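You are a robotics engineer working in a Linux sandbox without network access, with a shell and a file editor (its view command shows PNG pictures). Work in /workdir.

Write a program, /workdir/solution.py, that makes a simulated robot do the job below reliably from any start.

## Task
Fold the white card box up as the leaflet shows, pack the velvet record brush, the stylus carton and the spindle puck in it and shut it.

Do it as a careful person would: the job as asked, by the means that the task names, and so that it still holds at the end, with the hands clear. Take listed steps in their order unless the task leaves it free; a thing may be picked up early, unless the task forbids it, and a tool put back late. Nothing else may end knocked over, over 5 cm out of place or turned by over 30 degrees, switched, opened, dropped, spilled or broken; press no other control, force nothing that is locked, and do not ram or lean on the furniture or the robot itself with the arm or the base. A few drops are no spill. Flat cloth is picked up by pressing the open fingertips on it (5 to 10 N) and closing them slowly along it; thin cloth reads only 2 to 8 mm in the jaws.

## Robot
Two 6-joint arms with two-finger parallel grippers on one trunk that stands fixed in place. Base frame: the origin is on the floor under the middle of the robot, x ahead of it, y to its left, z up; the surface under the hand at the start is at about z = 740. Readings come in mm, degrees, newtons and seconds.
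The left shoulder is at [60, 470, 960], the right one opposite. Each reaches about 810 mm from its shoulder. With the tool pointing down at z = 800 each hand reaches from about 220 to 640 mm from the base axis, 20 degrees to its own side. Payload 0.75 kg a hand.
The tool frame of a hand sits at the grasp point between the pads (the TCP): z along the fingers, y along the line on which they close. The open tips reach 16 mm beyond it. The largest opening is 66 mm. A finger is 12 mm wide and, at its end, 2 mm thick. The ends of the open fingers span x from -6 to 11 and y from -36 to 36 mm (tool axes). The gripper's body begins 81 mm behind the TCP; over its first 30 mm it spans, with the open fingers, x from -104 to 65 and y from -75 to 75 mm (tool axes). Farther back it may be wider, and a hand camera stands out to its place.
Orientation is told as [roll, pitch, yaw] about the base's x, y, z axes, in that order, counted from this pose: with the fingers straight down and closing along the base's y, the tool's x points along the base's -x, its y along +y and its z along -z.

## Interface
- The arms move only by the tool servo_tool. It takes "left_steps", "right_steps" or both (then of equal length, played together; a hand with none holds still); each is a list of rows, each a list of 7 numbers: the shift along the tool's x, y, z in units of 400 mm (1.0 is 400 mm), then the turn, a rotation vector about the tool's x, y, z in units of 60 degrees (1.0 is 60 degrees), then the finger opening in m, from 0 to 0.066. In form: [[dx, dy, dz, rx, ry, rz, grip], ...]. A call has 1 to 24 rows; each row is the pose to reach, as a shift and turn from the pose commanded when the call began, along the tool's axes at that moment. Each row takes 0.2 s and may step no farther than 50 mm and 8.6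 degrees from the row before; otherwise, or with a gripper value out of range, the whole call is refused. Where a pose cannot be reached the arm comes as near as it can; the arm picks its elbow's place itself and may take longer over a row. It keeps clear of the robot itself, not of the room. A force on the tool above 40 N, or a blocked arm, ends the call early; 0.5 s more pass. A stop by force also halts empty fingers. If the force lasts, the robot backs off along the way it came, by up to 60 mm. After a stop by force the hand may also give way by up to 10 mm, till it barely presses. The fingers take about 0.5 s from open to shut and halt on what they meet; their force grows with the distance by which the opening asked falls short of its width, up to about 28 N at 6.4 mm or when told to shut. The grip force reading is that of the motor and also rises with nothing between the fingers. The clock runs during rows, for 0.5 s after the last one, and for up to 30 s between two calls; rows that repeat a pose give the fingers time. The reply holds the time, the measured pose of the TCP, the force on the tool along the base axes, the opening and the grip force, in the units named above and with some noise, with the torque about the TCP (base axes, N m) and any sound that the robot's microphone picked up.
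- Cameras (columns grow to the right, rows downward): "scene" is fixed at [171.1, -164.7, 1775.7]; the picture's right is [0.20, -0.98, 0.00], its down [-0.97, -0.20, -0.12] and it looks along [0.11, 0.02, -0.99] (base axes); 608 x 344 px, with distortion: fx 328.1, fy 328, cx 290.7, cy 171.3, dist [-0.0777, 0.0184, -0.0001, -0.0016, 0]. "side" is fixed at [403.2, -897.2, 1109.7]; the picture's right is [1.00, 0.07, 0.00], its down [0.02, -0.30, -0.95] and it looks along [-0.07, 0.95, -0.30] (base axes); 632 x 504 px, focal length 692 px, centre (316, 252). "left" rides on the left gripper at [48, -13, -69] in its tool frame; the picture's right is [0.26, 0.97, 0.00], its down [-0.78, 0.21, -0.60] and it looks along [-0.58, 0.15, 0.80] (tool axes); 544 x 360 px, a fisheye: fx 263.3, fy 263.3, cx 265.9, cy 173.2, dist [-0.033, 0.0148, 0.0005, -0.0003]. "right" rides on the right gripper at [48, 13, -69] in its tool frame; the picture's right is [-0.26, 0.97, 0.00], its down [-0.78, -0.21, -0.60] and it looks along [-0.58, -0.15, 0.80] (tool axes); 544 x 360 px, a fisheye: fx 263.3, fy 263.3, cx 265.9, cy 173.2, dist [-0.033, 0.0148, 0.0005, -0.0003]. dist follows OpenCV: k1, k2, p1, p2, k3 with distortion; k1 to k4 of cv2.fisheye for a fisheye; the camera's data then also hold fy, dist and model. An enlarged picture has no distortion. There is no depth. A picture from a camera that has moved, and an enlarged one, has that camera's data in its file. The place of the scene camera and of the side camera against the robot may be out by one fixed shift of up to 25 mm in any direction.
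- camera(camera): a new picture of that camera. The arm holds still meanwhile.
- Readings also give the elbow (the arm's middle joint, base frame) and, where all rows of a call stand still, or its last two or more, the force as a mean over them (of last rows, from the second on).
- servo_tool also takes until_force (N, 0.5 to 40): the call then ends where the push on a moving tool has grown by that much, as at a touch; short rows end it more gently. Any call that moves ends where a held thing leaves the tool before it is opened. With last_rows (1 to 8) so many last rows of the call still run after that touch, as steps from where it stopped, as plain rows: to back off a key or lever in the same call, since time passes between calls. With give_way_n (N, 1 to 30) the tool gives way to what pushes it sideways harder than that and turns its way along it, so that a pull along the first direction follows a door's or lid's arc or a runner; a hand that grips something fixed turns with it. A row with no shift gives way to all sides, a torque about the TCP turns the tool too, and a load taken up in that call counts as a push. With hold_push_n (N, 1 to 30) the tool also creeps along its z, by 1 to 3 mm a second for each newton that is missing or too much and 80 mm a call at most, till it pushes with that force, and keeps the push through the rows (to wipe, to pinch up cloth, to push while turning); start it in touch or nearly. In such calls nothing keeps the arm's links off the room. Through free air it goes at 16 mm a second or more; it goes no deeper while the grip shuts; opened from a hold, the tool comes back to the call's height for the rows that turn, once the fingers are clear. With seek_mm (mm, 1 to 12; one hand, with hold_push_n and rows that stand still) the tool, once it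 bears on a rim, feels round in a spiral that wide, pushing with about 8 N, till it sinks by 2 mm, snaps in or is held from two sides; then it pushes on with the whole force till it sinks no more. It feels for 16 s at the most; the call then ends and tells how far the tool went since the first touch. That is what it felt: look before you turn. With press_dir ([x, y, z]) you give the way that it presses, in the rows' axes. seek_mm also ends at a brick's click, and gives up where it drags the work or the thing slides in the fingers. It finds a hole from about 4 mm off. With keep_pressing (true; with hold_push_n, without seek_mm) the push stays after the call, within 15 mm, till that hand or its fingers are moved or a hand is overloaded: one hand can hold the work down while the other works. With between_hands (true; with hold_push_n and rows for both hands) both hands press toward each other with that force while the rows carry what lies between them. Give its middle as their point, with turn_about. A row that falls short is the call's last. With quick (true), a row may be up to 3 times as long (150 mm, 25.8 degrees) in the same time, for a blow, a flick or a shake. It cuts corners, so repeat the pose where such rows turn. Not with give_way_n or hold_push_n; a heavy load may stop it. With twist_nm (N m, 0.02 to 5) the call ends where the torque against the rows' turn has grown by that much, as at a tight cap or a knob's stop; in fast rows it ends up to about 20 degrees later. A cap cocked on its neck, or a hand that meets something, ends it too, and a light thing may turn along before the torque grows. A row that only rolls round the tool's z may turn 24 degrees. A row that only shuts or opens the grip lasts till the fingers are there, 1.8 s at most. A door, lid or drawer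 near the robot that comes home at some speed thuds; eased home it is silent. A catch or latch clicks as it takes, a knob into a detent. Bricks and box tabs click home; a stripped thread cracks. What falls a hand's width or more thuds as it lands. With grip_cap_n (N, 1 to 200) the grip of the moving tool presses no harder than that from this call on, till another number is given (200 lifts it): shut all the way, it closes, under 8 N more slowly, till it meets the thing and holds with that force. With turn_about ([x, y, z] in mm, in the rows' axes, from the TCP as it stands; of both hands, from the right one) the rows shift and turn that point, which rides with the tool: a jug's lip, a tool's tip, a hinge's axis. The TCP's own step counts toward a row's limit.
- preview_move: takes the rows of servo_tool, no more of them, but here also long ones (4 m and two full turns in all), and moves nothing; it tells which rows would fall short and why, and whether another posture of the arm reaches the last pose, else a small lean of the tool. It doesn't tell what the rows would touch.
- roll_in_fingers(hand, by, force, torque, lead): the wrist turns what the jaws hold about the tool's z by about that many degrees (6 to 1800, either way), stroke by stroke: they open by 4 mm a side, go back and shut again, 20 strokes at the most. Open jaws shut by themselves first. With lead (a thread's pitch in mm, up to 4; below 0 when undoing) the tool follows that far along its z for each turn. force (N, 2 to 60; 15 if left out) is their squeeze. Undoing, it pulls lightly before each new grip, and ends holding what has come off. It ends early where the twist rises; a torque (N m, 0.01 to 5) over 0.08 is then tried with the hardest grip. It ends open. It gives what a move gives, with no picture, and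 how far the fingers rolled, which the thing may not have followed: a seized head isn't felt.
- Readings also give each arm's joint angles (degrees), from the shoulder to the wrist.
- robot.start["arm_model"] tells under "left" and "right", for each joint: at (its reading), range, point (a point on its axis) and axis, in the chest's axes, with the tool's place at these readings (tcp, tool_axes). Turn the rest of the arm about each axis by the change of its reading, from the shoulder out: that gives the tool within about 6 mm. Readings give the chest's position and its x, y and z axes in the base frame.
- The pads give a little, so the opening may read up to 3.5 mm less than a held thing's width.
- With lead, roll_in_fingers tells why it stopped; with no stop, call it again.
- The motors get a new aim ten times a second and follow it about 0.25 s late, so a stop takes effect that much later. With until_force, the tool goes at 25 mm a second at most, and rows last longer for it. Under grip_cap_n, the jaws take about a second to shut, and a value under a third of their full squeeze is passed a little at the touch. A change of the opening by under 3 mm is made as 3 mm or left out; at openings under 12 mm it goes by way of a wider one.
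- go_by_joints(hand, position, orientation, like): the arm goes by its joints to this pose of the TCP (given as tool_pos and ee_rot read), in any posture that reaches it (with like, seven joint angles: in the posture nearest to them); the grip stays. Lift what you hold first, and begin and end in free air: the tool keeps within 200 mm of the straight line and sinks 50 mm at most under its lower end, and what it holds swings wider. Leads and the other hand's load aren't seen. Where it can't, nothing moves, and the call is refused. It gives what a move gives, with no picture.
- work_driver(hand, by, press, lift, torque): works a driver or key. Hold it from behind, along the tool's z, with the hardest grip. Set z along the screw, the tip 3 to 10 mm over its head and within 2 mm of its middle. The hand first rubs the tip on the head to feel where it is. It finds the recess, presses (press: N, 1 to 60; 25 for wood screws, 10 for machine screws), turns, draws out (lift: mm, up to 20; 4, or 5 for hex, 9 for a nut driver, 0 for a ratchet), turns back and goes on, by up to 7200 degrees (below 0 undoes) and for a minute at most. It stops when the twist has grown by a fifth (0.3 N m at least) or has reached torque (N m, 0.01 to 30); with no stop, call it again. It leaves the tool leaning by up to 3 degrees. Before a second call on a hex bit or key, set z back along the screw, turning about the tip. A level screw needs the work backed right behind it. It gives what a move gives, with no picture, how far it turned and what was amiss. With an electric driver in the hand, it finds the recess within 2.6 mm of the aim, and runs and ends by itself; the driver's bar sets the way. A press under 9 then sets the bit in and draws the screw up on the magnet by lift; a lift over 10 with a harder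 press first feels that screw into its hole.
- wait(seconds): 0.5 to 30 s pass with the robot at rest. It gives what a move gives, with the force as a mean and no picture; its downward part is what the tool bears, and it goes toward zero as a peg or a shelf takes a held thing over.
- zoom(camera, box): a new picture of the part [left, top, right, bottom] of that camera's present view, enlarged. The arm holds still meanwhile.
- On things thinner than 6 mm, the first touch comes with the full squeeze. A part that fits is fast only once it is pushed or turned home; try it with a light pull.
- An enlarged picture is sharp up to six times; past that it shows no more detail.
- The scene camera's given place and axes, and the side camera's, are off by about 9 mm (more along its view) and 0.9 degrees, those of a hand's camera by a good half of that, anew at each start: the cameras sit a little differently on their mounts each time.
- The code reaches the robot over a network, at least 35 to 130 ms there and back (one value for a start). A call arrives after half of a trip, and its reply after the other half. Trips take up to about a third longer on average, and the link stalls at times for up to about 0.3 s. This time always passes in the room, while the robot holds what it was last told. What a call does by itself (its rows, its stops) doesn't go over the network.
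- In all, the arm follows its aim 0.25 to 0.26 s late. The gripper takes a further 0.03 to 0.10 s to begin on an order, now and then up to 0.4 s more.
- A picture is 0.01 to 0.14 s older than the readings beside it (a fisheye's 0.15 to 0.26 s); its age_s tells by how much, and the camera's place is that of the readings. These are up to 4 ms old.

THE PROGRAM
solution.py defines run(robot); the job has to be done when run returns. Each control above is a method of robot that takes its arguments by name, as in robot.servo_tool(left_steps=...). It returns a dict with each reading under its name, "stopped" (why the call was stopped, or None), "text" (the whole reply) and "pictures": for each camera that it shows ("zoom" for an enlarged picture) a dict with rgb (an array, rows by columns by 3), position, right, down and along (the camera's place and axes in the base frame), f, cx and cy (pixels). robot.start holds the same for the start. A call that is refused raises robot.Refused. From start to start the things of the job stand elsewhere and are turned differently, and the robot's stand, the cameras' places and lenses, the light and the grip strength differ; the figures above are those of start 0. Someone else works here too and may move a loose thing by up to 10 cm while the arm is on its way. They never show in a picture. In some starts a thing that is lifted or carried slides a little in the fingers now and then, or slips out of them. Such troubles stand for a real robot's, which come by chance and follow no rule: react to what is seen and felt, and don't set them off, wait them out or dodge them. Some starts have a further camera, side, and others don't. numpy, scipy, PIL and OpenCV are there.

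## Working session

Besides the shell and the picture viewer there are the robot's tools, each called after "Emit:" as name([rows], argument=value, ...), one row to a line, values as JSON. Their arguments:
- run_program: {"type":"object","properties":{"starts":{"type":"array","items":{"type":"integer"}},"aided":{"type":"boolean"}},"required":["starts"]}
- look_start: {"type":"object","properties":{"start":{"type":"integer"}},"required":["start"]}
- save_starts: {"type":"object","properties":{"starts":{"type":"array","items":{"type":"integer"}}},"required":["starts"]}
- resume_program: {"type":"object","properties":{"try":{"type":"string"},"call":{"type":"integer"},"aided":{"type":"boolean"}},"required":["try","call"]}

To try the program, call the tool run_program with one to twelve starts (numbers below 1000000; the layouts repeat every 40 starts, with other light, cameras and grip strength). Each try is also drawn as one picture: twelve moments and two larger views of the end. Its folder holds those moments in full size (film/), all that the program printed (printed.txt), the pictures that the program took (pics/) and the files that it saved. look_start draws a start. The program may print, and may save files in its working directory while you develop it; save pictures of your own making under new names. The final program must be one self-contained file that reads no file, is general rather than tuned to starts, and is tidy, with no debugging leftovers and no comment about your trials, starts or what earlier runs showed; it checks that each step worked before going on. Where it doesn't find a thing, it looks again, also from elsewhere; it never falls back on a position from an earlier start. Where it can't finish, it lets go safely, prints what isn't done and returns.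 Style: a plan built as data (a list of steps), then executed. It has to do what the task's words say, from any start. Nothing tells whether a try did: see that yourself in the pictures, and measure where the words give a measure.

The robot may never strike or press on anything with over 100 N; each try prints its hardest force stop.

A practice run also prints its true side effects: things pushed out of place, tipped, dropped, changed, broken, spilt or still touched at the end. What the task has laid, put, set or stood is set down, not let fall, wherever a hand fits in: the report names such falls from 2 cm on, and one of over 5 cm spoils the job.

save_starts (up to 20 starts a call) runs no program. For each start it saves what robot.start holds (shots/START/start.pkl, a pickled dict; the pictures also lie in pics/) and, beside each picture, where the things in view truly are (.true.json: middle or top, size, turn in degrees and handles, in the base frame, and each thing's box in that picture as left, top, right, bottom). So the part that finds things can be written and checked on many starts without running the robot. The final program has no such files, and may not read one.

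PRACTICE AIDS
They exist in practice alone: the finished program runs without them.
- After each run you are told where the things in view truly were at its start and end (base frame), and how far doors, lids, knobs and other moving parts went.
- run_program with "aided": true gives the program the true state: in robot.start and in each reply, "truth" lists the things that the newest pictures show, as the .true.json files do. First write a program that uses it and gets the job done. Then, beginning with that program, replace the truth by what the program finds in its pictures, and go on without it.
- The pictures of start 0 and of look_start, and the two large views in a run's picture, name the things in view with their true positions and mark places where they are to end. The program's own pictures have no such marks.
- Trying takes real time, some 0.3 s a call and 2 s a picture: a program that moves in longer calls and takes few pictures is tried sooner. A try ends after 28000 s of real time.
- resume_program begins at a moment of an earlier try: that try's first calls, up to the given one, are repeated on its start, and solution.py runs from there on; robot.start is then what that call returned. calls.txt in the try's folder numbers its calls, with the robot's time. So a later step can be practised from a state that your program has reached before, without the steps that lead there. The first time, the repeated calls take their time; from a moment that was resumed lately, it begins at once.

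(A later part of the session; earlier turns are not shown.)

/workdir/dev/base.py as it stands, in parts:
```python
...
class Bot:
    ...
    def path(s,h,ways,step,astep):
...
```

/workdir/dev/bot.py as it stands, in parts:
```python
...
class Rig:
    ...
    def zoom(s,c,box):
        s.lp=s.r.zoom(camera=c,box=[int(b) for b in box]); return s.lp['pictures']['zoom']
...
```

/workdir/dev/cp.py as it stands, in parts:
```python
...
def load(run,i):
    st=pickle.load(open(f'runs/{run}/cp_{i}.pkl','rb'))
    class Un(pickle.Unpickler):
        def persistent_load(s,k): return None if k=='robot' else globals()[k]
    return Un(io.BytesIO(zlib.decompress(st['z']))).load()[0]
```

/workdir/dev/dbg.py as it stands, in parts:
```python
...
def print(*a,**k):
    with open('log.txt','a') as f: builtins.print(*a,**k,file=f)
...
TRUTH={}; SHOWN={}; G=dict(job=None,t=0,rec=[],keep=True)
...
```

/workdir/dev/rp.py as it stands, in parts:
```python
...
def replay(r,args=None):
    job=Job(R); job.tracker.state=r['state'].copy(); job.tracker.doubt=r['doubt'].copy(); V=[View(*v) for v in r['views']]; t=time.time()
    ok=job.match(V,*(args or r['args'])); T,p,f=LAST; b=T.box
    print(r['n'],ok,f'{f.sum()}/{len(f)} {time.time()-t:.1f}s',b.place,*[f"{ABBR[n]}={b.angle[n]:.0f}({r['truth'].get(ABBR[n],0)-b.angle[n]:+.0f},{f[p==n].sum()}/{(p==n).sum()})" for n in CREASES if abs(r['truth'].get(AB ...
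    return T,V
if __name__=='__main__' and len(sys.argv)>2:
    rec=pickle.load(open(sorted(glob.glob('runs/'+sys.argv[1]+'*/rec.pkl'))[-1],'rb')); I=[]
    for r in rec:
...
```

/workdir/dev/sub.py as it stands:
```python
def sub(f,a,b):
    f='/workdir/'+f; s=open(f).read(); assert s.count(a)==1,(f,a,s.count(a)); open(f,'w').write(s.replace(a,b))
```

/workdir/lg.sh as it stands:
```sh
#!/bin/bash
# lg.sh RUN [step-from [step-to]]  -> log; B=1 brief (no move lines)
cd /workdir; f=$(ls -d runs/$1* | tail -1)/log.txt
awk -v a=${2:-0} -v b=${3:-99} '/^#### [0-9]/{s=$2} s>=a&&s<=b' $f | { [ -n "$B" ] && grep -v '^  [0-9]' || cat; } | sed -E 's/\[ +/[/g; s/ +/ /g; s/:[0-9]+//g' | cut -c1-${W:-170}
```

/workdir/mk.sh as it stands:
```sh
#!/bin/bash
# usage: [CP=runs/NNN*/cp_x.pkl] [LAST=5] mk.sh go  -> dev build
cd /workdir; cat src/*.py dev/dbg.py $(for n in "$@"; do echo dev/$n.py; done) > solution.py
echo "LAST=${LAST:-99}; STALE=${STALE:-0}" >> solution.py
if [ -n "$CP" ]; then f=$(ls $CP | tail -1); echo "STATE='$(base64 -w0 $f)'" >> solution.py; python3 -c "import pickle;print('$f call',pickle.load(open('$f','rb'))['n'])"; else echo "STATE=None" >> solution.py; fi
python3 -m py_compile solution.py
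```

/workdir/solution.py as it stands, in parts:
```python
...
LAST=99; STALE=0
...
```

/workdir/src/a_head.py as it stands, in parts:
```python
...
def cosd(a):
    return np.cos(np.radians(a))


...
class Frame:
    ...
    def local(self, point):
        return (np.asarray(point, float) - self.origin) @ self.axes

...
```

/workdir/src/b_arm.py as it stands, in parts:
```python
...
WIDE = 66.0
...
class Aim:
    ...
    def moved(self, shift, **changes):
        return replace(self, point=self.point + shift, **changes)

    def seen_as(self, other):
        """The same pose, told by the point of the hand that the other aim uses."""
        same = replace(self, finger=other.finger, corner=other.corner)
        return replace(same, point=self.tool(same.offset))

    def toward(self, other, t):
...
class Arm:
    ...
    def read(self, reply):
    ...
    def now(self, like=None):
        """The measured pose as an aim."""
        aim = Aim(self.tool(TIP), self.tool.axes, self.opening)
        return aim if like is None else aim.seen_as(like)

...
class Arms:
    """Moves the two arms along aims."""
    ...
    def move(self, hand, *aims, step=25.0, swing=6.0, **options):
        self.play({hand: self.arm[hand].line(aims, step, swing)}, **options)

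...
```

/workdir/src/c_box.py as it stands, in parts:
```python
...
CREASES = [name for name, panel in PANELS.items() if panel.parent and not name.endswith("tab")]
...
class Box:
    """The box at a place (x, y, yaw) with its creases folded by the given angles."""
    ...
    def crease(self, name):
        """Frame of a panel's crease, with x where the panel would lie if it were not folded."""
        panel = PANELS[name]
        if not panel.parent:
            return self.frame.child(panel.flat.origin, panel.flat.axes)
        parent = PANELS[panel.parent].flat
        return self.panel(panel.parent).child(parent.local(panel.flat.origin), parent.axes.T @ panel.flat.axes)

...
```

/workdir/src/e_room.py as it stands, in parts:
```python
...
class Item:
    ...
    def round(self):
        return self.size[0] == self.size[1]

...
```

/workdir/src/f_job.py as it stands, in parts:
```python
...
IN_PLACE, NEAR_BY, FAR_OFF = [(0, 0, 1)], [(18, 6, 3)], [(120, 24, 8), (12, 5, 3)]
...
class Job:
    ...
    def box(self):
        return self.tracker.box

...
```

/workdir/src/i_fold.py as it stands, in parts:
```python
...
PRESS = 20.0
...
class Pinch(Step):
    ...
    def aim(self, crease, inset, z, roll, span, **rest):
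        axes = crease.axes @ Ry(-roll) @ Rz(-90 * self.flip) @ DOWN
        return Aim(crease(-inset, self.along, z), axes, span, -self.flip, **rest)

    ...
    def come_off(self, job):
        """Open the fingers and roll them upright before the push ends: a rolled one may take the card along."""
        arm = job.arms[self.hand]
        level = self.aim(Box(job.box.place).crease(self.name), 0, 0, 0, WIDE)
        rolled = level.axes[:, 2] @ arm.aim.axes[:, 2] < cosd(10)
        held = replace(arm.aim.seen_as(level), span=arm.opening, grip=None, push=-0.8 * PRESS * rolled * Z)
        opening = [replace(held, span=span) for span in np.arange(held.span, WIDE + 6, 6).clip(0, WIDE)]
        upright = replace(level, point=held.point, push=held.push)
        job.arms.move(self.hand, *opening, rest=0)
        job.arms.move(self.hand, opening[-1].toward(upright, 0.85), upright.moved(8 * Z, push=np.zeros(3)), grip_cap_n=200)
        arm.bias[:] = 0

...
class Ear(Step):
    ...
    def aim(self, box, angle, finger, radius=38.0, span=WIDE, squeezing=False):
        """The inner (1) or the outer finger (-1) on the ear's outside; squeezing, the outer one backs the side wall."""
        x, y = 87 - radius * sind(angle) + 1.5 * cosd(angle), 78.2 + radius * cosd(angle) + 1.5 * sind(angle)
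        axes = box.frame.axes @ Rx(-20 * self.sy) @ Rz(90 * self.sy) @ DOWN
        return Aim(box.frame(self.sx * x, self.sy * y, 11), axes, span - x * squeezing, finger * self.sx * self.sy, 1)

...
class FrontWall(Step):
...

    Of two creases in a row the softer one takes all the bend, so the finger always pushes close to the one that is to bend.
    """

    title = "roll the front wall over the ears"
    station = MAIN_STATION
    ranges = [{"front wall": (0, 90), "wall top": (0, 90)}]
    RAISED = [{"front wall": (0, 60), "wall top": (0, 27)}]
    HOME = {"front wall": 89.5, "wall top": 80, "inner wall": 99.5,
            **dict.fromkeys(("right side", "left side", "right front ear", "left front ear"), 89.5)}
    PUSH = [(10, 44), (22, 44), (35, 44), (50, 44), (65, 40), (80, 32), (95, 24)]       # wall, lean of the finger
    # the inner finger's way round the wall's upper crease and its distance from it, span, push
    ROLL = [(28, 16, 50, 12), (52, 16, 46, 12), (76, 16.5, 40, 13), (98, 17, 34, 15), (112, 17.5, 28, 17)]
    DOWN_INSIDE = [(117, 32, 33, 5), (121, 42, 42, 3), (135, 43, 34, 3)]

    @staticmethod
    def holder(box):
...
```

```bash
cd /workdir && python3 dev/sm.py 089_start95 | cut -c1-2500;  ./lg.sh 089_start95 19 19 | cut -c1-170 | head -50
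```

```text
===== runs/089_start95
3@54 g:brush,0,15,0 g:carton,0,0,0 g:puck,45,0,-16 | 4@106 slide 35>14 68>32 98>48 137>41 114>35 104>51 138>42 slide <233 FAIL 313/348> 141>85 [RSest41] {the box is not seen where it should be} 156>92 | 5@254 39>14 68>32 98>48 137>70 149>91 | 6@312 slide 89>44 162>89 | 7@350 92>45 156>87 | 8@373 92>45 168>94 | 9@398 91>45 167>93 | 10@421 25/10>6/0 33/9>11/0 | 11@446 88>44 click 90>90 | 12@481 43>17 82>39 157>94 | 13@518 slide 45>18 81>39 158>95 | 14@571 45>18 84>41 106>53 | 15@605 41>14 [BWest7] [LIDest3] 91/63>44/35 [BWest54] [LIDest19] | 16@632 g:brush,0,0,-8 | 17@651 g:carton,0,0,0 | 18@672 g:puck,0,0,0 | 19@694 [LIDest31] <702 FAIL 127/187> [LIDest31] {the box is not seen where it should be} <707 weak 183/257> slide 42>42 <725 FAIL 130/195> {the box is not seen where it should be} <730 FAIL 158/230> <743 weak 215/287> [BWest20] [LIDest62] <747 FAIL 154/225> [BWest20] [LIDest62] {the box is not seen where it should be} <749 FAIL 156/225> [BWest20] [LIDest62] [BWest25] [LIDest56] <766 FAIL 153/227> [BWest25] [LIDest56] {the box is not seen where it should be} <768 weak 160/227> <772 FAIL 161/235> {the box is not seen where it should be} <774 FAIL 158/236> [LIDest31] <791 FAIL 154/227> [LIDest31] {the box is not seen where it should be} {#### FAILED 19}
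#### 19 shut the lid call 694 t=1538.3
 695 travel<watch l [4.4 311.3 243.1] e [-0.6 1.3 -1.9] F [-6 4 -2] o65.4/0.1 
 697 travel<watch r [-2.4 -269.3 150.4] e [2. 0.6 0.4] F [11 7 -1] o66.0/0.1 
* 699 look<do l+r ok 188/235 at [404.3 6.5 0.9] d[5.3 6.5 1.9] LBE=91(+2~4.5) BW=46(-2~1.8) LID=31(+4~2.5) FL=58(-5~2.2)
 700 travel<hover r [0.4 -81.3 118.7] e [0.4 -0.6 -1.3] F [-2 -2 3] o66.0/0.0 
* 702 look<approach r+l FAIL 127/187 at [404.3 6.5 0.9] d[5.3 6.5 1.9] LBE=91(+2~4.5) BW=46(-2~1.8) LID=31(+4~2.5) FL=58(-5~2.2)
While trying to shut the lid: the box is not seen where it should be
 703 withdraw<recover r [0.4 -103.3 99.6] e [0.3 0.2 -0.4] F [-1 0 -6] o66.0/0.1 
 704 travel<watch l [4.9 311.4 242.1] e [0.1 1.4 -2.9] F [9 -5 2] o65.4/0.0 
 705 travel<watch r [-2.8 -270.6 149.9] e [1.4 -0.7 -0.1] F [2 1 -6] o66.0/0.1 
* 707 look<look_again l+r ok 183/257 at [404.1 17.6 0.8] d[5.1 17.6 1.8] LBE=91(+2~4.7) BW=46(-2~1.7) LID=35(+1~2.5) RW=92(+2~1.0) FL=55(-3~2.0)
> slide [404.1 17.6 0.8] -> [396. 2. 3.]
 709 travel<hover l [-4.6 45.3 108.9] e [0.4 0.3 -1.1] F [-2 5 2] o65.4/0.1 
 710 travel<slide r [-77.9 -448.2 250.5] e [2.3 -1.7 0.5] F [10 2 2] o66.0/0.0 
* 711 look<slide l ok 105/114 at [405. 8.2 1.2] d[6. 8.2 2.2] FL=55(-2~2.3)
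 712 travel<press l [-1.2 53.4 9.5] e [-0.8 -1. 0.5] F [1 -2 3] o0.0/22.3 
 713 press<slide l [-1.5 53.9 3.5] e [-1. -0.5 0.5] F [6 -7 19] o0.0/22.7 
 714 slide<slide l [-11.3 46. 3.7] e [-1.1 -1.9 0.2] F [1 7 10] o0.0/22.7 box=(390,-8,741,0,0) brush=(384,7,753,-180,0) carton=(363,-40,752,-90,0) puck=(422,-41,751,-80,0
 715 let_go<slide l [0.9 55.3 29.7] e [2.3 1.4 1.2] F [1 -2 -6] o0.0/22.7 
 716 travel<hover l [-4.4 54.4 128.8] e [2. 0.5 -1.2] F [-2 3 3] o66.0/0.0 
* 717 look<slide l ok 112/123 at [396.7 0.5 1.5] d[6.7 8.5 1.5] FL=55(-2~2.8)
 719 travel<watch l [9.2 310.6 243.1] e [1. 0.7 -1.9] F [0 0 3] o66.0/0.2 
 720 travel<watch r [-6.3 -270.7 149.4] e [0.9 -0.8 -0.6] F [-9 -4 0] o66.0/0.0 
* 722 look<do l+r ok 187/230 at [395.9 -0.6 1.3] d[5.9 7.4 1.3]
 723 travel<hover r [0.1 -80. 120.6] e [0.1 0.7 0.6] F [1 -1 3] o66.0/0.1 
* 725 look<approach r+l FAIL 130/195 at [395.9 -0.6 1.3] d[5.9 7.4 1.3]
While trying to shut the lid: the box is not seen where it should be
 726 withdraw<recover r [-0.1 -101. 99.3] e [-0.2 1.1 -0.7] F [-1 0 -7] o66.0/0.0 
 727 travel<watch l [8.1 311.5 240.8] e [1.2 1.6 -4.2] F [0 -1 1] o66.0/0.1 
 728 travel<watch r [-3.8 -271.4 150.8] e [2.2 -1.5 0.8] F [-1 1 -7] o66.0/0.0 
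* 730 look<look_again l+r FAIL 158/230 at [395.9 -0.6 1.3] d[5.9 7.4 1.3] BW=42(+0~1.2) LID=34(+1~1.7)
 731 travel<go_home l [-56.2 432. 249.6] e [0.2 0.1 -0.4] F [8 -3 2] o66.0/0.1 
 732 travel<go_home r [-74.1 -429.4 249.8] e [1.3 -1.6 -0.2] F [9 1 1] o66.0/0.0 
 735 travel<overview l [-96.4 67.8 248.6] e [1. 0.6 -1.4] F [-5 12 -5] o66.0/0.0 
 738 travel<overview l [-56.1 432.8 250.3] e [0.3 0.8 0.3] F [9 -2 2] o66.0/0.0 
 740 travel<overview r [-100.4 -62.6 248.8] e [-0. -0.9 -1.2] F [-6 -8 -3] o66.0/0.0 
 743 travel<overview r [-74.7 -427.4 248.7] e [0.8 0.5 -1.3] F [10 2 3] o66.0/0.1 
* 743 look_again s ok 215/287 at [396.7 -1.9 0.7] d[6.7 6.1 0.7] BW=20(+23~2.5) LID=62(-28~3.0)
 744 travel<watch l [4.9 311. 243.7] e [0.9 1. -1.3] F [-7 5 -3] o66.0/0.1 
 745 travel<watch r [-2.5 -269.6 148.9] e [1. 0.3 -1.1] F [-8 -5 -1] o66.0/0.0 
* 747 look<look_again l+r FAIL 154/225 at [396.7 -1.9 0.7] d[6.7 6.1 0.7] BW=20(+23~2.5) LID=62(-28~3.0)
While trying to shut the lid: the box is not seen where it should be
* 749 look<look_again l+r FAIL 156/225 at [396.7 -1.9 0.7] d[6.7 6.1 0.7] BW=20(+23~2.5) LID=62(-28~3.0)
 750 travel<go_home l [-60.7 433.2 249.4] e [0.4 0.4 -0.6] F [9 -2 2] o66.0/0.1 
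 751 travel<go_home r [-70.6 -427.9 250.9] e [1.6 -0.7 0.9] F [10 0 2] o66.0/0.1 
 754 travel<overview l [-97.4 68.4 250.8] e [1.4 0.7 0.8] F [-6 11 -5] o66.0/0.2 
 757 travel<overview l [-60.2 433. 250.2] e [0.9 0.3 0.2] F [8 -2 2] o66.0/0.1 
 759 travel<overview r [-100.5 -62.5 250. ] e [-0. -1.2 0. ] F [-8 -12 -5] o66.0/0.1 
 762 travel<overview r [-70.6 -428. 249.6] e [1.6 -0.8 -0.4] F [9 1 3] o66.0/0.0 
* 762 look_again s ok 223/289 at [396.7 -1.5 0.8] d[6.7 6.5 0.8] BW=25(+17~2.4) LID=56(-21~2.9)
```

```bash
cd /workdir && ./lg.sh 089_start95 4 4 | grep '^\*' | cut -c1-170; python3 dev/rp.py 089_start95 699,702,730
```

```text
* 111 look<slide l+r ok 213/216 at [411.1 174.3 -17.5] d[1.1 7.3 1.5]
* 122 look<slide l+r ok 173/174 at [418.7 99.6 4.4] d[3.7 7.6 1.4]
* 127 look<approach l+r ok 444/470 at [418.1 99.4 4.5] d[3.1 7.4 1.5]
* 136 look<do l+r ok 467/493 at [412.3 100. 4.9] d[2.3 7. 0.9] RS=12(+2~1.0)
* 146 look<do l+r ok 379/408 at [411.2 100.7 5.1] d[3.2 7.7 1.1] RS=32(+0~1.0)
* 157 look<do l+r ok 372/394 at [408.9 101.8 5.3] d[2.9 7.8 1.3] RS=48(+0~0.8)
* 168 look<do l+r ok 393/424 at [399. 100.9 6.9] d[3. 7.9 0.9] RS=40(+1~0.9)
* 180 look<do l+r ok 369/392 at [392.8 102.5 8.2] d[2.8 7.5 1.2] RS=34(+1~1.0)
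* 191 look<do l+r ok 381/402 at [392.4 102.7 8.3] d[2.4 7.7 1.3] RS=51(+0~0.8)
* 201 look<do l+r ok 378/403 at [380.8 101.1 9.9] d[2.8 7.1 0.9] RS=41(+1~0.8)
* 206 look<slide l+r ok 122/123 at [381.8 101.9 9.9] d[3.8 7.9 0.9]
* 217 look<slide l+r ok 139/139 at [417.5 92.7 10.1] d[3.5 8.7 1.1] RS=40(+2~2.2)
* 222 look<approach l+r ok 370/401 at [416.9 91.9 10.1] d[2.9 7.9 1.1]
* 233 look<do l+r FAIL 313/348 at [416.9 91.9 10.1] d[2.9 6.9 1.1] RS=41(+43~0.9) RBE=-0(-5~0.2) RFE=0(-5~0.2)
* 238 look<look_again l+r ok 543/575 at [416.8 93.8 10.2] d[2.8 8.8 1.2] RS=84(+1~0.4) RBE=-5(-0~0.8) RFE=-5(+0~0.9)
* 243 look<approach l+r ok 334/358 at [416.9 92.6 10.2] d[2.9 7.6 1.2]
* 254 look<do l+r ok 417/453 at [417.5 95.5 10.3] d[3.5 8.5 1.3] RS=92(+1~0.3) RBE=-35(+0~1.0) RFE=-34(-1~0.7)
699 True 188/234 1.1s [404.25   6.26   0.87] LBE=91(+2,0/2) BW=46(-2,4/5) LID=31(+5,29/30) FL=58(-5,34/34)
702 False 127/187 3.0s [404.     9.61   0.88] LBE=91(+2,0/1) WT=80(+1,0/22) BW=46(-2,1/3) LID=32(+3,30/46) FL=57(-4,35/50)
730 False 161/232 47.5s [395.64   7.77   1.16] FW=90(-0,24/74) BW=40(+2,2/3) LID=40(-5,28/29) RW=92(+2,16/16)
```

View /workdir/pics/a.png

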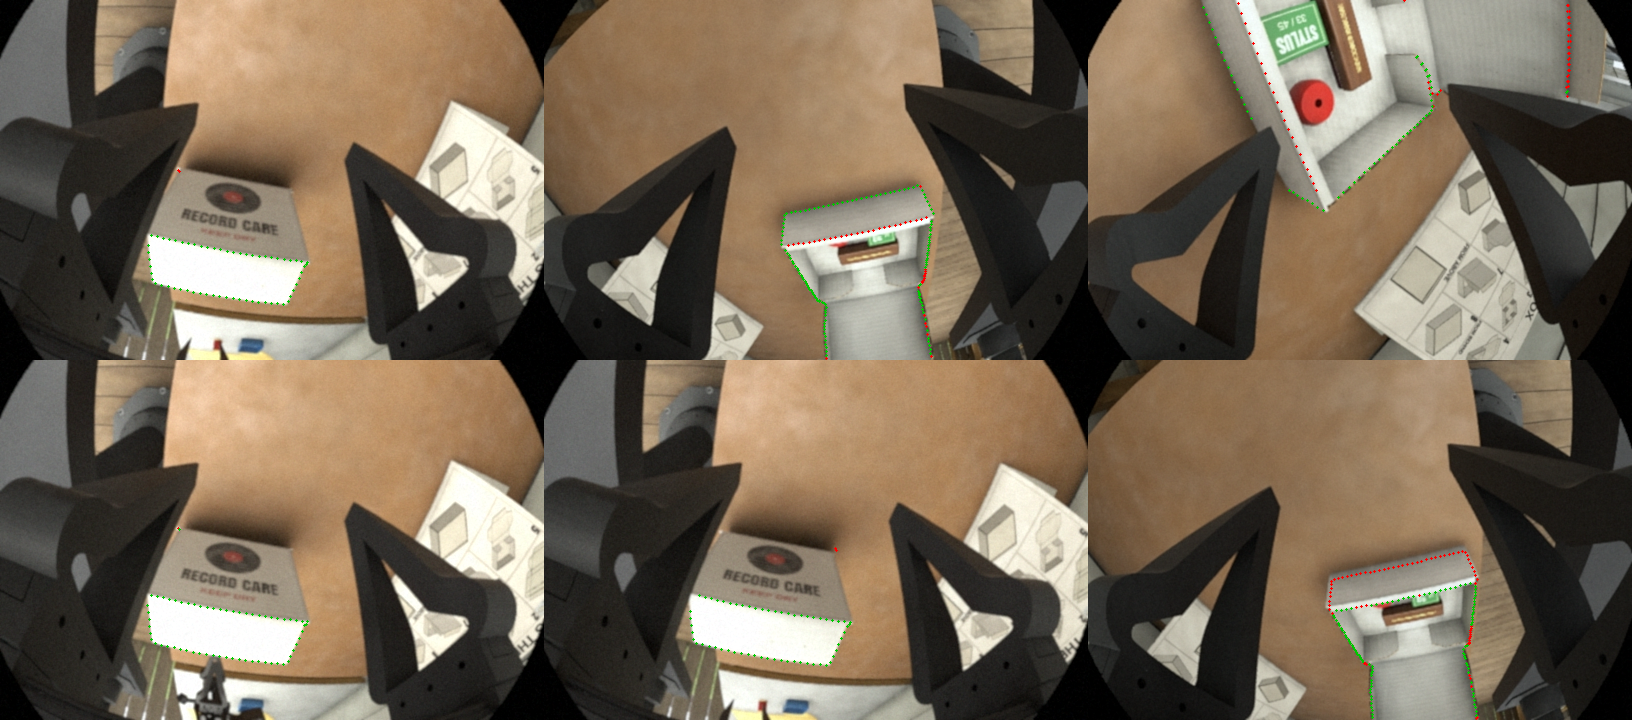

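```bash
cd /workdir && sed -n 73,155p src/c_box.py; ./lg.sh 089_start95 4 4 | awk '$1>=157 && $1<=201 || ($1=="*" && $2>=157 && $2<=201)' | cut -c1-170
```

```text
class Solid:
    """A panel as a convex slab with white faces and dark cut edges, and points along its rims."""

    def __init__(self, name):
        panel = PANELS[name]
        creases = [other.flat for other in PANELS.values() if other.parent == name] + [panel.flat] * bool(panel.parent)
        normals, limits, white, rims = [Z, -Z], [CARD / 2] * 2, [True] * 2, []
        for a, b in zip(panel.corners, np.roll(panel.corners, -1, 0)):
            along, length = unit(b - a), np.linalg.norm(b - a)
            folded = any(abs(crease.local(panel.flat((a + b) / 2))[0]) < 1.2 for crease in creases)
            normals.append(np.cross(along, Z))
            limits.append(normals[-1] @ a)
            white.append(folded)
            for s in np.linspace(3, length - 3, int(length / 6) * (length > 8)):
                rims += [[*(a + along * s + Z * z), *along, 0.9 if folded else 0.4] for z in (CARD / 2, -CARD / 2)]
        self.normals, self.limits, self.white, self.rims = map(np.array, (normals, limits, white, rims))

    def strike(self, origin, rays, up, shut):
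        """How far each ray goes before it meets the slab, and whether it meets bright card there.

        Faces that overhang lie in the shade, and so does the inside of a box that is nearly shut.
        """
        slope = rays @ self.normals.T
        far = (self.limits - self.normals @ origin) / np.where(slope == 0, 1e-12, slope)
        entry = np.where(slope < 0, far, -np.inf)
        meets = (entry.max(1) < np.where(slope >= 0, far, np.inf).min(1)) & (entry.max(1) > 0)
        bright = self.white & (self.normals @ up > -0.1)
        bright[0] &= not shut
        return np.where(meets, entry.max(1), np.inf), bright[entry.argmax(1)]


SOLIDS = {name: Solid(name) for name in PANELS}


class Box:
    """The box at a place (x, y, yaw) with its creases folded by the given angles."""

    def __init__(self, place=(0, 0, 0), angle=()):
        self.place = np.array(place, float)
        self.angle = {**dict.fromkeys(PANELS, 0.0), **dict(angle)}
        self.frame = on_table(*place)
        self.panels = {}

    @property
    def gape(self):
        """How far the lid stands open."""
        return 180 - self.angle["back wall"] - self.angle["lid"]

    def folded(self, angle):
        return Box(self.place, {**self.angle, **angle})

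    def moved(self, place):
        return Box(place, self.angle)

    def crease(self, name):
        """Frame of a panel's crease, with x where the panel would lie if it were not folded."""
        panel = PANELS[name]
        if not panel.parent:
            return self.frame.child(panel.flat.origin, panel.flat.axes)
        parent = PANELS[panel.parent].flat
        return self.panel(panel.parent).child(parent.local(panel.flat.origin), parent.axes.T @ panel.flat.axes)

    def panel(self, name):
        if name not in self.panels:
            self.panels[name] = self.crease(name).child(np.zeros(3), Ry(-self.angle[name]))
        return self.panels[name]

    def corners(self):
        return np.vstack([self.panel(name)(panel.corners) for name, panel in PANELS.items()])

    def rims(self):
        return np.vstack([self.panel(name)(solid.rims[::2, :3]) for name, solid in SOLIDS.items()])

    def strike(self, origin, rays):
        """How far each ray goes before it meets the box, and whether it meets white card there."""
        nearest, white = np.full(len(rays), np.inf), np.zeros(len(rays), bool)
        for name, solid in SOLIDS.items():
            panel = self.panel(name)
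            far, pale = solid.strike(panel.local(origin), rays @ panel.axes, panel.axes[2], self.gape < 38)
            white = np.where(far < nearest, pale, white)
            nearest = np.minimum(far, nearest)
        return nearest, white

* 157 look<do l+r ok 372/394 at [408.9 101.8 5.3] d[2.9 7.8 1.3] RS=48(+0~0.8)
 158 travel<watch r [-23.9 -266.9 156.2] e [1.1 2. 6.2] F [-3 -1 0] o66.0/0.0 
 159 travel<hover l [99.9 43.9 94.8] e [0.3 -1.1 -0.2] F [10 -9 -2] o66.0/0.1 
 160 travel<press l [61.7 45.6 10.8] e [-0.3 0.6 1.8] F [2 -1 3] o66.0/0.0 
 161 press<set_on l [61.4 45.6 2.6] e [-0.6 0.6 -0.4] F [-5 4 20] o65.7/0.0 
 162 stroke<do l [61.4 45.5 3. ] e [-0.1 -0.1 0.4] F [9 -6 16] o55.2/1.0 RS=52.0
 163 stroke<do l [62. 44.3 4.1] e [0.5 -1.2 0.6] F [1 0 24] o16.4/6.9 RFE=-4.1 RS=137.3 RBE=-4.1
 164 come_off<do l [62.2 44.4 4.5] e [0.8 -1.2 1. ] F [-5 2 13] o64.5/0.0 RFE=-0.4 RS=70.7 RBE=-0.4
 165 come_off<do l [62.1 44.3 12.6] e [0.6 -1.3 1.1] F [-11 9 3] o66.0/0.0 box=(396,93,742,6,0) RS=40.8
 166 travel<hover l [93.3 45.8 94.3] e [-1.2 0.2 -0.7] F [2 -3 -5] o66.0/0.1 
* 168 look<do l+r ok 393/424 at [399. 100.9 6.9] d[3. 7.9 0.9] RS=40(+1~0.9)
 169 travel<watch r [-32.6 -268.1 150.1] e [-0.1 -0. 0.1] F [12 7 0] o66.0/0.1 
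 170 travel<hover l [99. 45.2 93.1] e [-0.6 0.2 -1.9] F [13 -13 -2] o66.0/0.0 
 171 travel<press l [63.8 45.9 6.7] e [-2.8 0.9 -2.3] F [-1 2 3] o66.0/0.1 
 172 settle<press l [66.5 44.8 8.6] e [-0.1 -0.2 -0.4] F [-10 9 3] o66.0/0.1 
 173 press<set_on l [68.1 43.3 2.6] e [1.5 -1.7 -0.4] F [9 -8 22] o66.0/0.0 
 174 stroke<do l [67.8 43.6 3. ] e [-0.3 0.3 0.3] F [4 0 18] o52.1/0.1 RS=46.9
 175 stroke<do l [68. 43.1 4.2] e [-0.1 -0.2 0.7] F [4 -4 19] o29.1/0.1 RS=114.2
 176 come_off<do l [69.3 44.8 4.4] e [1.2 1.5 0.9] F [-1 -3 11] o63.9/0.0 box=(397,95,741,6,0) RS=57.7
 177 come_off<do l [68.2 43.9 12.8] e [0. 0.6 1.3] F [-11 9 3] o65.1/0.0 box=(390,95,742,7,0) RS=35.0
 178 travel<hover l [100.5 42.7 96.3] e [-0.7 -0.6 1.3] F [-1 0 -5] o65.1/0.1 
* 180 look<do l+r ok 369/392 at [392.8 102.5 8.2] d[2.8 7.5 1.2] RS=34(+1~1.0)
 181 travel<watch r [-38.5 -266.7 150.2] e [-0. 0.6 0.2] F [12 7 -1] o66.0/0.1 
 182 travel<hover l [99.3 45.3 95.5] e [-0.3 0.3 0.5] F [12 -11 -4] o65.1/0.1 
 183 travel<press l [70.7 45.5 7.6] e [0.6 0.5 -1.4] F [1 1 4] o65.1/0.0 
 184 press<set_on l [70. 46. 2.7] e [-0.1 1. -0.3] F [5 -4 24] o65.7/1.2 
 185 stroke<do l [70.3 46.1 2.9] e [0.3 0.1 0.2] F [5 -1 17] o54.2/1.5 RS=41.6
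 186 stroke<do l [70.3 45.3 4.1] e [0.2 -0.8 0.5] F [1 1 26] o36.6/0.1 RS=103.5
 187 come_off<do l [70.5 45.5 4.4] e [0.5 -0.5 0.9] F [-3 3 11] o64.2/0.0 RS=51.2
 188 come_off<do l [70.6 45. 12.2] e [0.6 -1. 0.6] F [-10 10 2] o65.7/0.1 
 189 travel<hover l [103.8 46.4 94. ] e [0.8 0.4 -1. ] F [-1 0 -6] o65.7/0.0 
* 191 look<do l+r ok 381/402 at [392.4 102.7 8.3] d[2.4 7.7 1.3] RS=51(+0~0.8)
 192 travel<hover l [100.5 45.5 94.9] e [0.9 0.5 -0.1] F [13 -10 -3] o65.7/0.1 
 193 travel<press l [60. 45.7 9.4] e [0.2 0.7 0.4] F [1 -1 3] o65.7/0.1 
 194 press<set_on l [60. 45.8 2.7] e [0.2 0.8 -0.3] F [5 -4 25] o66.0/0.1 
 195 stroke<do l [59.8 46.1 3.1] e [-0.2 0.3 0.4] F [2 2 16] o54.2/0.1 RS=54.5
 196 stroke<do l [60.1 45. 4.2] e [0.1 -0.7 0.6] F [2 0 25] o17.1/6.2 RFE=-7.3 RS=138.5 RBE=-7.2
 197 come_off<do l [60.3 45.1 4.6] e [0.3 -0.7 1. ] F [-5 3 12] o64.5/0.1 RFE=-0.0 RS=73.9 RBE=-0.0
 198 come_off<do l [60. 46.4 12. ] e [-0. 0.7 0.4] F [-9 8 2] o66.0/0.0 box=(378,94,741,9,0) RS=41.9
 199 travel<hover l [93.9 45.6 96.2] e [0.9 -0.1 1.2] F [1 -2 -6] o66.0/0.0 
* 201 look<do l+r ok 378/403 at [380.8 101.1 9.9] d[2.8 7.1 0.9] RS=41(+1~0.8)
```

```bash
cd /workdir && cat dev/split.py; ls dev; grep -h "come_off<do" runs/089_start{49,52,58,80,81,85,89}/log.txt | grep -E "RS=|LS=" | cut -c1-150 | sed -n 1,30p
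```

```text
# split long plays of named callers into short calls, to see the truth on the way
_p2=Arms.play
def split_play(s,paths,rest=1,*a,**k):
    f=sys._getframe(1); names=[]
    while f: names.append(f.f_code.co_name); f=f.f_back
    n=max(map(len,paths.values()))
    if len(paths)>1 or n<=SPLIT or 'travel' in names or 'let_go' in names: return _p2(s,paths,rest,*a,**k)
    (h,p),=paths.items()
    for i in range(0,n,SPLIT): _p2(s,{h:p[i:i+SPLIT]},rest if i+SPLIT>=n else 0,*a,**k)
Arms.play=split_play
SPLIT=3
an1.py
an2.py
an3.py
an4.py
an5.py
an7.py
an8.py
an9.py
base.py
bot.py
bot2.py
cp.py
dbg.py
e1.py
e10.py
e11.py
e12.py
e13.py
e14.py
e15.py
e16.py
e2.py
e20.py
e21.py
e3.py
e4.py
e5.py
e6.py
e7.py
e8.py
e9.py
flat.py
go.py
kin.py
lay.py
lidsim.py
mont.py
off.py
rect.py
rp.py
sk.py
sm.py
split.py
sub.py
t1.py
t10.py
t11.py
t12.py
t13.py
t14.py
t15.py
t16.py
t17.py
t18.py
t19.py
t2.py
t20.py
t21.py
t22.py
t23.py
t24.py
t25.py
t26.py
t3.py
t4.py
t5.py
t6.py
t7.py
t8.py
t9.py
x1.py
x2.py
x3.py
```

```bash
cd /workdir && cat > dev/split2.py <<'E'
_p2=Arms.play
def split_play(s,paths,rest=1,*a,**k):
    f=sys._getframe(1); names=[]
    while f: names.append(f.f_code.co_name); f=f.f_back
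    n=max(map(len,paths.values()))
    if 'come_off' not in names or TRUTH.get('RS',0)<55: return _p2(s,paths,rest,*a,**k)
    (h,p),=paths.items()
    for i in range(0,n,2):
        _p2(s,{h:p[i:i+2]},rest if i+2>=n else 0,*a,**k)
        m=s[h]; c=Box(G['job'].box.place).crease('right side'); t=c.local(m.now(replace(m.aim,finger=1)).point); u=c.local(m.now(replace(m.aim,finger=-1)).point)
        print('      tips',t,u,'r',np.hypot(t[0],t[2]).round(1),'a',np.degrees(np.arctan2(t[2],t[0])).round(1))
        if G.get('pic',0)<6 and m.opening>55: G['pic']=G.get('pic',0)+1; s.robot.zoom(camera='right',box=[200,110,360,270])
Arms.play=split_play
E
CP='runs/089_start95/cp_3.pkl' LAST=4 ./mk.sh go split2
```

```text
runs/089_start95/cp_3.pkl call 106
```

Emit:
resume_program(try="089_start95", call=106, aided=true)

```text
start 95: the program ran to its end; ended at 496 s after 130 calls; force stops 0; side effects: none; picture: runs/090_start95/film.png
truly, at the start (base frame, mm): white card box middle [410.0, 167.0, 741.0], turned -19.0 degrees; velvet record brush middle [597.0, -169.0, 750.0], turned 117.0 degrees; white card box inside top [410.0, 168.0, 743.0], turned -19.0 degrees; stylus carton middle [402.0, -95.0, 749.0], turned -61.0 degrees; spindle puck middle [516.0, -56.0, 748.0], turned 7.0 degrees; white card box inner wall middle [356.0, 8.0, 741.0], turned to -0.0 degrees (shut 90.0, open 0.0); white card box wall top middle [366.0, 36.0, 741.0], turned to -0.0 degrees (shut 90.0, open 0.0); white card box left front ear middle [268.0, 101.0, 741.0], turned to -0.0 degrees (shut 90.0, open 0.0); white card box front wall middle [375.0, 64.0, 741.0], turned to -0.0 degrees (shut 90.0, open 0.0); white card box left side middle [303.0, 203.0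, 741.0], turned to -0.0 degrees (shut 90.0, open 0.0); white card box right front ear middle [483.0, 29.0, 741.0], turned to -0.0 degrees (shut 90.0, open 0.0); white card box left back ear middle [337.0, 305.0, 741.0], turned to 0.0 degrees (shut 90.0, open 0.0); white card box back wall middle [445.0, 269.0, 741.0], turned to -0.0 degrees (shut 90.0, open 0.0); white card box right side middle [517.0, 131.0, 741.0], turned to -0.0 degrees (shut 90.0, open 0.0); white card box right back ear middle [551.0, 232.0, 741.0], turned to 0.0 degrees (shut 90.0, open 0.0)
truly, at the end (base frame, mm): white card box middle [395.0, 97.0, 742.0], turned 7.0 degrees; velvet record brush middle [557.0, -252.0, 750.0], turned 89.0 degrees; white card box inside top [395.0, 98.0, 743.0], turned 7.0 degrees; stylus carton middle [383.0, -355.0, 749.0], turned -1.0 degrees; spindle puck middle [511.0, -343.0, 748.0], turned 7.0 degrees; white card box right side middle [480.0, 107.0, 768.0], turned to 92.2 degrees (shut 90.0, open 0.0); white card box right back ear middle [485.0, 210.0, 769.0], turned to -35.9 degrees (shut 90.0, open 0.0); white card box back wall middle [383.0, 204.0, 742.0], turned to -0.0 degrees (shut 90.0, open 0.0); white card box right front ear middle [509.0, 7.0, 769.0], turned to -35.9 degrees (shut 90.0, open 0.0); white card box front wall middle [408.0, -11.0, 742.0], turned to 0.1 degrees (shut 90.0, open 0.0); white card box inner wall middle [415.0, -70.0, 742.0], turned to 0.0 degrees (shut 90.0, open 0.0); white card box right lid wing middle [472.0, 322.0, 742.0], turned to 0.4 degrees (shut 90.0, open 0.0); white card box wall top middle [412.0, -41.0, 742.0], turned to -0.0 degrees (shut 90.0, open 0.0); white card box lid middle [370.0, 306.0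, 741.0], turned to 0.0 degrees (shut 90.0, open 0.0); white card box left side middle [283.0, 83.0, 742.0], turned to 0.1 degrees (shut 90.0, open 0.0); white card box left back ear middle [271.0, 190.0, 742.0], turned to 0.1 degrees (shut 90.0, open 0.0)
truly, parts that move: white card box inner wall turns from 90 (shut) to 0 (open) degrees: -0 at the start, -0 to 0.1 on the way, 0 at the end; white card box wall top turns from 90 (shut) to 0 (open) degrees: -0 at the start, -0 to -0 on the way, -0 at the end; white card box left front ear turns from 90 (shut) to 0 (open) degrees: -0 at the start, -0 to -0 on the way, 0 at the end; white card box front wall turns from 90 (shut) to 0 (open) degrees: -0 at the start, -0 to 0.1 on the way, 0.1 at the end; white card box left side turns from 90 (shut) to 0 (open) degrees: -0 at the start, -0 to 0.1 on the way, 0.1 at the end; white card box right front ear turns from 90 (shut) to 0 (open) degrees: -0 at the start, -67.8 to 0.1 on the way, -35.9 at the end; white card box left back ear turns from 90 (shut) to 0 (open) degrees: 0 at the start, 0 to 0.1 on the way, 0.1 at the end; white card box back wall turns from 90 (shut) to 0 (open) degrees: -0 at the start, -0 to 0.1 on the way, -0 at the end
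```

```bash
cd /workdir && ./lg.sh 090 4 4 | sed -n '/RS=13[0-9]/,$p' | head -48 | cut -c1-150; ls runs/090_start95/pics | grep zoom | grep png
```

```text
 171 stroke<do l [57.8 43.7 4.1] e [0.8 -0.5 0.5] F [4 -2 24] o18.9/6.9 RBE=-5.9 RFE=-6.0 RS=138.2
 172 come_off<do l [57.8 44. 4.6] e [0.9 -0.2 1. ] F [-3 4 9] o18.9/6.9 RBE=-8.7 RFE=-8.7
 tips [-15.5 43.8 16.6] [-28.8 44. 3.1] r 22.7 a 133.2
 173 come_off<do l [57.7 43.9 4.6] e [0.7 -0.3 1. ] F [-5 3 12] o29.8/0.0 RBE=0.1 RFE=0.1 RS=122.2
 tips [-8. 43.5 24.3] [-28.9 43.9 3.1] r 25.6 a 108.1
 174 come_off<do l [57.7 43.6 4.4] e [0.8 -0.6 0.7] F [-4 1 12] o41.5/0.2 RS=109.2
 tips [0.2 43.2 32.5] [-28.9 43.6 2.9] r 32.5 a 89.7
 175 come_off<do l [57.7 43.8 4.6] e [0.7 -0.4 1. ] F [-3 2 12] o53.9/0.2 RS=93.6
 tips [8.9 43.5 41.5] [-28.9 43.8 3.1] r 42.4 a 77.8
 176 come_off<do l [57.8 43.9 4.5] e [0.8 -0.4 0.9] F [-5 3 11] o64.2/0.0 RS=78.3
 tips [16.5 43.3 48.5] [-28.8 43.9 3. ] r 51.2 a 71.2
 178 come_off<do l [59.9 45.5 4.8] e [2.9 1.3 1.2] F [-3 4 10] o66.0/1.4 box=(405,96,741,5,0) RS=59.9
 tips [27.5 44.4 40.9] [-26.7 45.5 3.3] r 49.3 a 56.0
 180 come_off<do l [61.5 46.6 4. ] e [4.5 2.4 0.4] F [-2 5 13] o66.0/1.5 box=(402,95,741,6,0) RS=41.7
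 tips [35.3 46. 29. ] [-25.1 46.6 2.5] r 45.7 a 39.4
 181 come_off<do l [61.9 46.9 3.7] e [5. 2.7 0. ] F [-2 5 11] o66.0/1.6 box=(400,95,741,6,0) RS=26.6
 tips [39.7 46.6 17. ] [-24.7 46.9 2.2] r 43.2 a 23.2
 182 come_off<do l [60.4 47.5 3.4] e [3.4 3.2 -2.9] F [-6 7 7] o66.0/1.2 box=(397,95,742,7,0) RS=16.3
 tips [39.6 47.6 7.1] [-26.2 47.5 1.9] r 40.2 a 10.1
 183 come_off<do l [58.9 43.6 12.4] e [1.9 -0.7 0.8] F [-10 10 2] o65.4/0.0 RS=42.5
 tips [37.7 43.5 11.1] [-27.7 43.6 10.9] r 39.3 a 16.4
 184 travel<hover l [91.2 43.4 95.4] e [1.3 -0.8 0.4] F [4 -3 -4] o65.4/0.0 
* 186 look<do l+r ok 395/420 at [398.5 102. 7.8] d[2.5 8. 0.8] RS=42(+0~0.9)
 187 travel<watch r [-36.4 -266.6 149.7] e [0.4 0.8 -0.3] F [13 6 -1] o66.0/0.0 
 188 travel<hover l [100. 44.9 93.6] e [0.4 -0.1 -1.4] F [12 -11 -2] o65.4/0.0 
 189 travel<press l [65. 46.3 9.9] e [-0.6 1.3 0.9] F [0 1 4] o65.4/0.0 
 190 press<set_on l [65.3 46.4 2.8] e [-0.3 1.4 -0.2] F [5 -3 25] o65.7/1.2 
 191 stroke<do l [64.9 46.3 2.9] e [-0.4 -0.1 0.1] F [2 3 17] o55.2/0.3 RS=47.2
 192 stroke<do l [65.2 45.6 4.2] e [-0.1 -0.7 0.5] F [2 -1 23] o23.6/0.1 RS=122.6
 193 stroke<do l [65.3 45.8 4.7] e [0. -0.6 1. ] F [2 1 19] o13.0/13.5 RBE=-12.6 RFE=-12.7 RS=140.9
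 195 come_off<do l [65.3 45.8 4.7] e [-0. -0.6 1. ] F [-3 2 10] o17.4/0.0 RBE=-4.3 RFE=-4.4 RS=130.6
 tips [-9.1 45.4 15.5] [-21.3 45.8 3.2] r 18.0 a 120.3
 196 come_off<do l [65.4 45.9 4.6] e [0.1 -0.5 0.9] F [-2 3 11] o28.8/0.1 RS=117.2
 tips [-0.9 45.3 23.5] [-21.2 45.9 3.1] r 23.6 a 92.2
 197 come_off<do l [65.5 45.7 4.5] e [0.1 -0.7 0.9] F [-6 5 14] o40.9/0.1 RS=103.3
 tips [7.7 45.2 32.1] [-21.1 45.7 3. ] r 33.0 a 76.5
 198 come_off<do l [65.4 45.6 4.6] e [0.1 -0.7 1. ] F [-6 5 15] o53.6/0.1 RS=86.2
 tips [16.6 44.9 41.2] [-21.2 45.6 3.1] r 44.4 a 68.1
 199 come_off<do l [65.4 45.6 4.4] e [0.1 -0.8 0.7] F [-4 3 11] o63.9/0.1 RS=84.5
 tips [23.8 44.8 48.3] [-21.2 45.6 2.9] r 53.8 a 63.8
 200 come_off<do l [65.4 45.7 4.5] e [0.1 -0.7 0.8] F [-3 6 8] o64.8/0.1 
 tips [32.4 44.9 39.4] [-21.2 45.7 3. ] r 51.0 a 50.6
 201 come_off<do l [65.4 45.6 3.9] e [0.1 -0.8 0.2] F [-6 6 15] o64.8/0.0 
 tips [38.3 44.5 28.2] [-21.2 45.6 2.4] r 47.5 a 36.3
 202 come_off<do l [65.2 45.9 3.3] e [-0.1 -0.5 -0.4] F [-5 5 13] o65.1/0.1 
 tips [42.2 45.3 15.8] [-21.4 45.9 1.8] r 45.1 a 20.5
 203 come_off<do l [64.8 46.4 3.4] e [-0.5 -0. -3. ] F [-7 6 8] o65.1/0.0 
 tips [43.1 46.2 7. ] [-21.8 46.4 1.9] r 43.6 a 9.2
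177_zoom.png
179_zoom.png
193_zoom.png
196_zoom.png
213_zoom.png
215_zoom.png
```

```bash
cd /workdir && python3 - <<'E'
import sys; sys.path.insert(0,'dev')
from sub import sub
sub('src/i_fold.py','''        """Open the fingers and roll them upright before the push ends: a rolled one may take the card along."""
        arm = job.arms[self.hand]
        level = self.aim(Box(job.box.place).crease(self.name), 0, 0, 0, WIDE)
        rolled = level.axes[:, 2] @ arm.aim.axes[:, 2] < cosd(10)
        held = replace(arm.aim.seen_as(level), span=arm.opening, grip=None, push=-0.8 * PRESS * rolled * Z)
        opening = [replace(held, span=span) for span in np.arange(held.span, WIDE + 6, 6).clip(0, WIDE)]
        upright = replace(level, point=held.point, push=held.push)
        job.arms.move(self.hand, *opening, rest=0)
        job.arms.move(self.hand, opening[-1].toward(upright, 0.85), upright.moved(8 * Z, push=np.zeros(3)), grip_cap_n=200)
''','''        """Roll the fingers upright before the push ends, for a rolled one may take the card along.

        They open on the way: opened wide at once, the outer one would catch on the panel's rim and lever it back.
        """
        arm, crease = job.arms[self.hand], Box(job.box.place).crease(self.name)
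        level = self.aim(crease, 0, 0, 0, WIDE)
        erect = level.axes[:, 2] @ arm.aim.axes[:, 2]
        held = replace(arm.aim.seen_as(level), span=arm.opening, grip=None, push=-0.8 * PRESS * (erect < cosd(10)) * Z)
        eased = min(max(self.length * cosd(65) - crease.local(held.point)[0] * erect, held.span + 4), WIDE)
        opening = [replace(held, span=span) for span in np.linspace(held.span, eased, int((eased - held.span) / 6) + 2)]
        upright = replace(level, point=held.point, push=held.push)
        job.arms.move(self.hand, *opening, rest=0)
        job.arms.move(self.hand, replace(held.toward(upright, 0.85), span=WIDE, grip=None),
                      upright.moved(8 * Z, push=np.zeros(3)), grip_cap_n=200)
''')
sub('src/i_fold.py','"wall top": 80, "inner wall": 99.5,','"wall top": 86, "inner wall": 93.5,')
E
cat > dev/t27.py <<'E'
import sys; RUNS=sys.argv[1].split(','); sys.argv=sys.argv[:1]
exec(open('dev/rp.py').read())
import io,contextlib
for RUN in RUNS:
  for f in sorted(glob.glob('runs/'+RUN+'*/rec.pkl')):
    o=[]
    for r in pickle.load(open(f,'rb')):
        i=33+CREASES.index('wall top')
        if abs(r['state'][i]-80)<1 and r['state'][33+CREASES.index('back wall')]>10 and not r['args'][0] and r['views'][0][0]!='scene' and r['n']<740:
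            q=[]
            for k in (0,1):
                if k: r['state'][i]=86; r['state'][33+CREASES.index('inner wall')]=93.5
                with contextlib.redirect_stdout(io.StringIO()): replay(r,((),[NEAR_BY]))
                q.append(f"{100*LAST[2].mean():.0f}")
            o.append('>'.join(q))
    print(f,*o)
E
python3 dev/t27.py 089_start95,089_start52,089_start80,089_start58,089_start85
```

```text
runs/089_start95/rec.pkl 78>89 91>91 78>88 96>96 79>90 97>97 80>91 68>77 92>92 92>92 81>92 66>75
runs/089_start52/rec.pkl 81>91 82>82 82>92 91>91 83>93 90>90 83>93 85>91 89>89
runs/089_start80/rec.pkl 86>97 95>95 87>98 94>94 83>93 97>97 85>95 87>92 99>99
runs/089_start58/rec.pkl 85>97 97>97 86>97 98>98 86>98 98>98 86>98 84>93 97>97
runs/089_start85/rec.pkl 87>97 98>98 87>97 99>99 87>97 98>98 86>96 86>94 98>98
```

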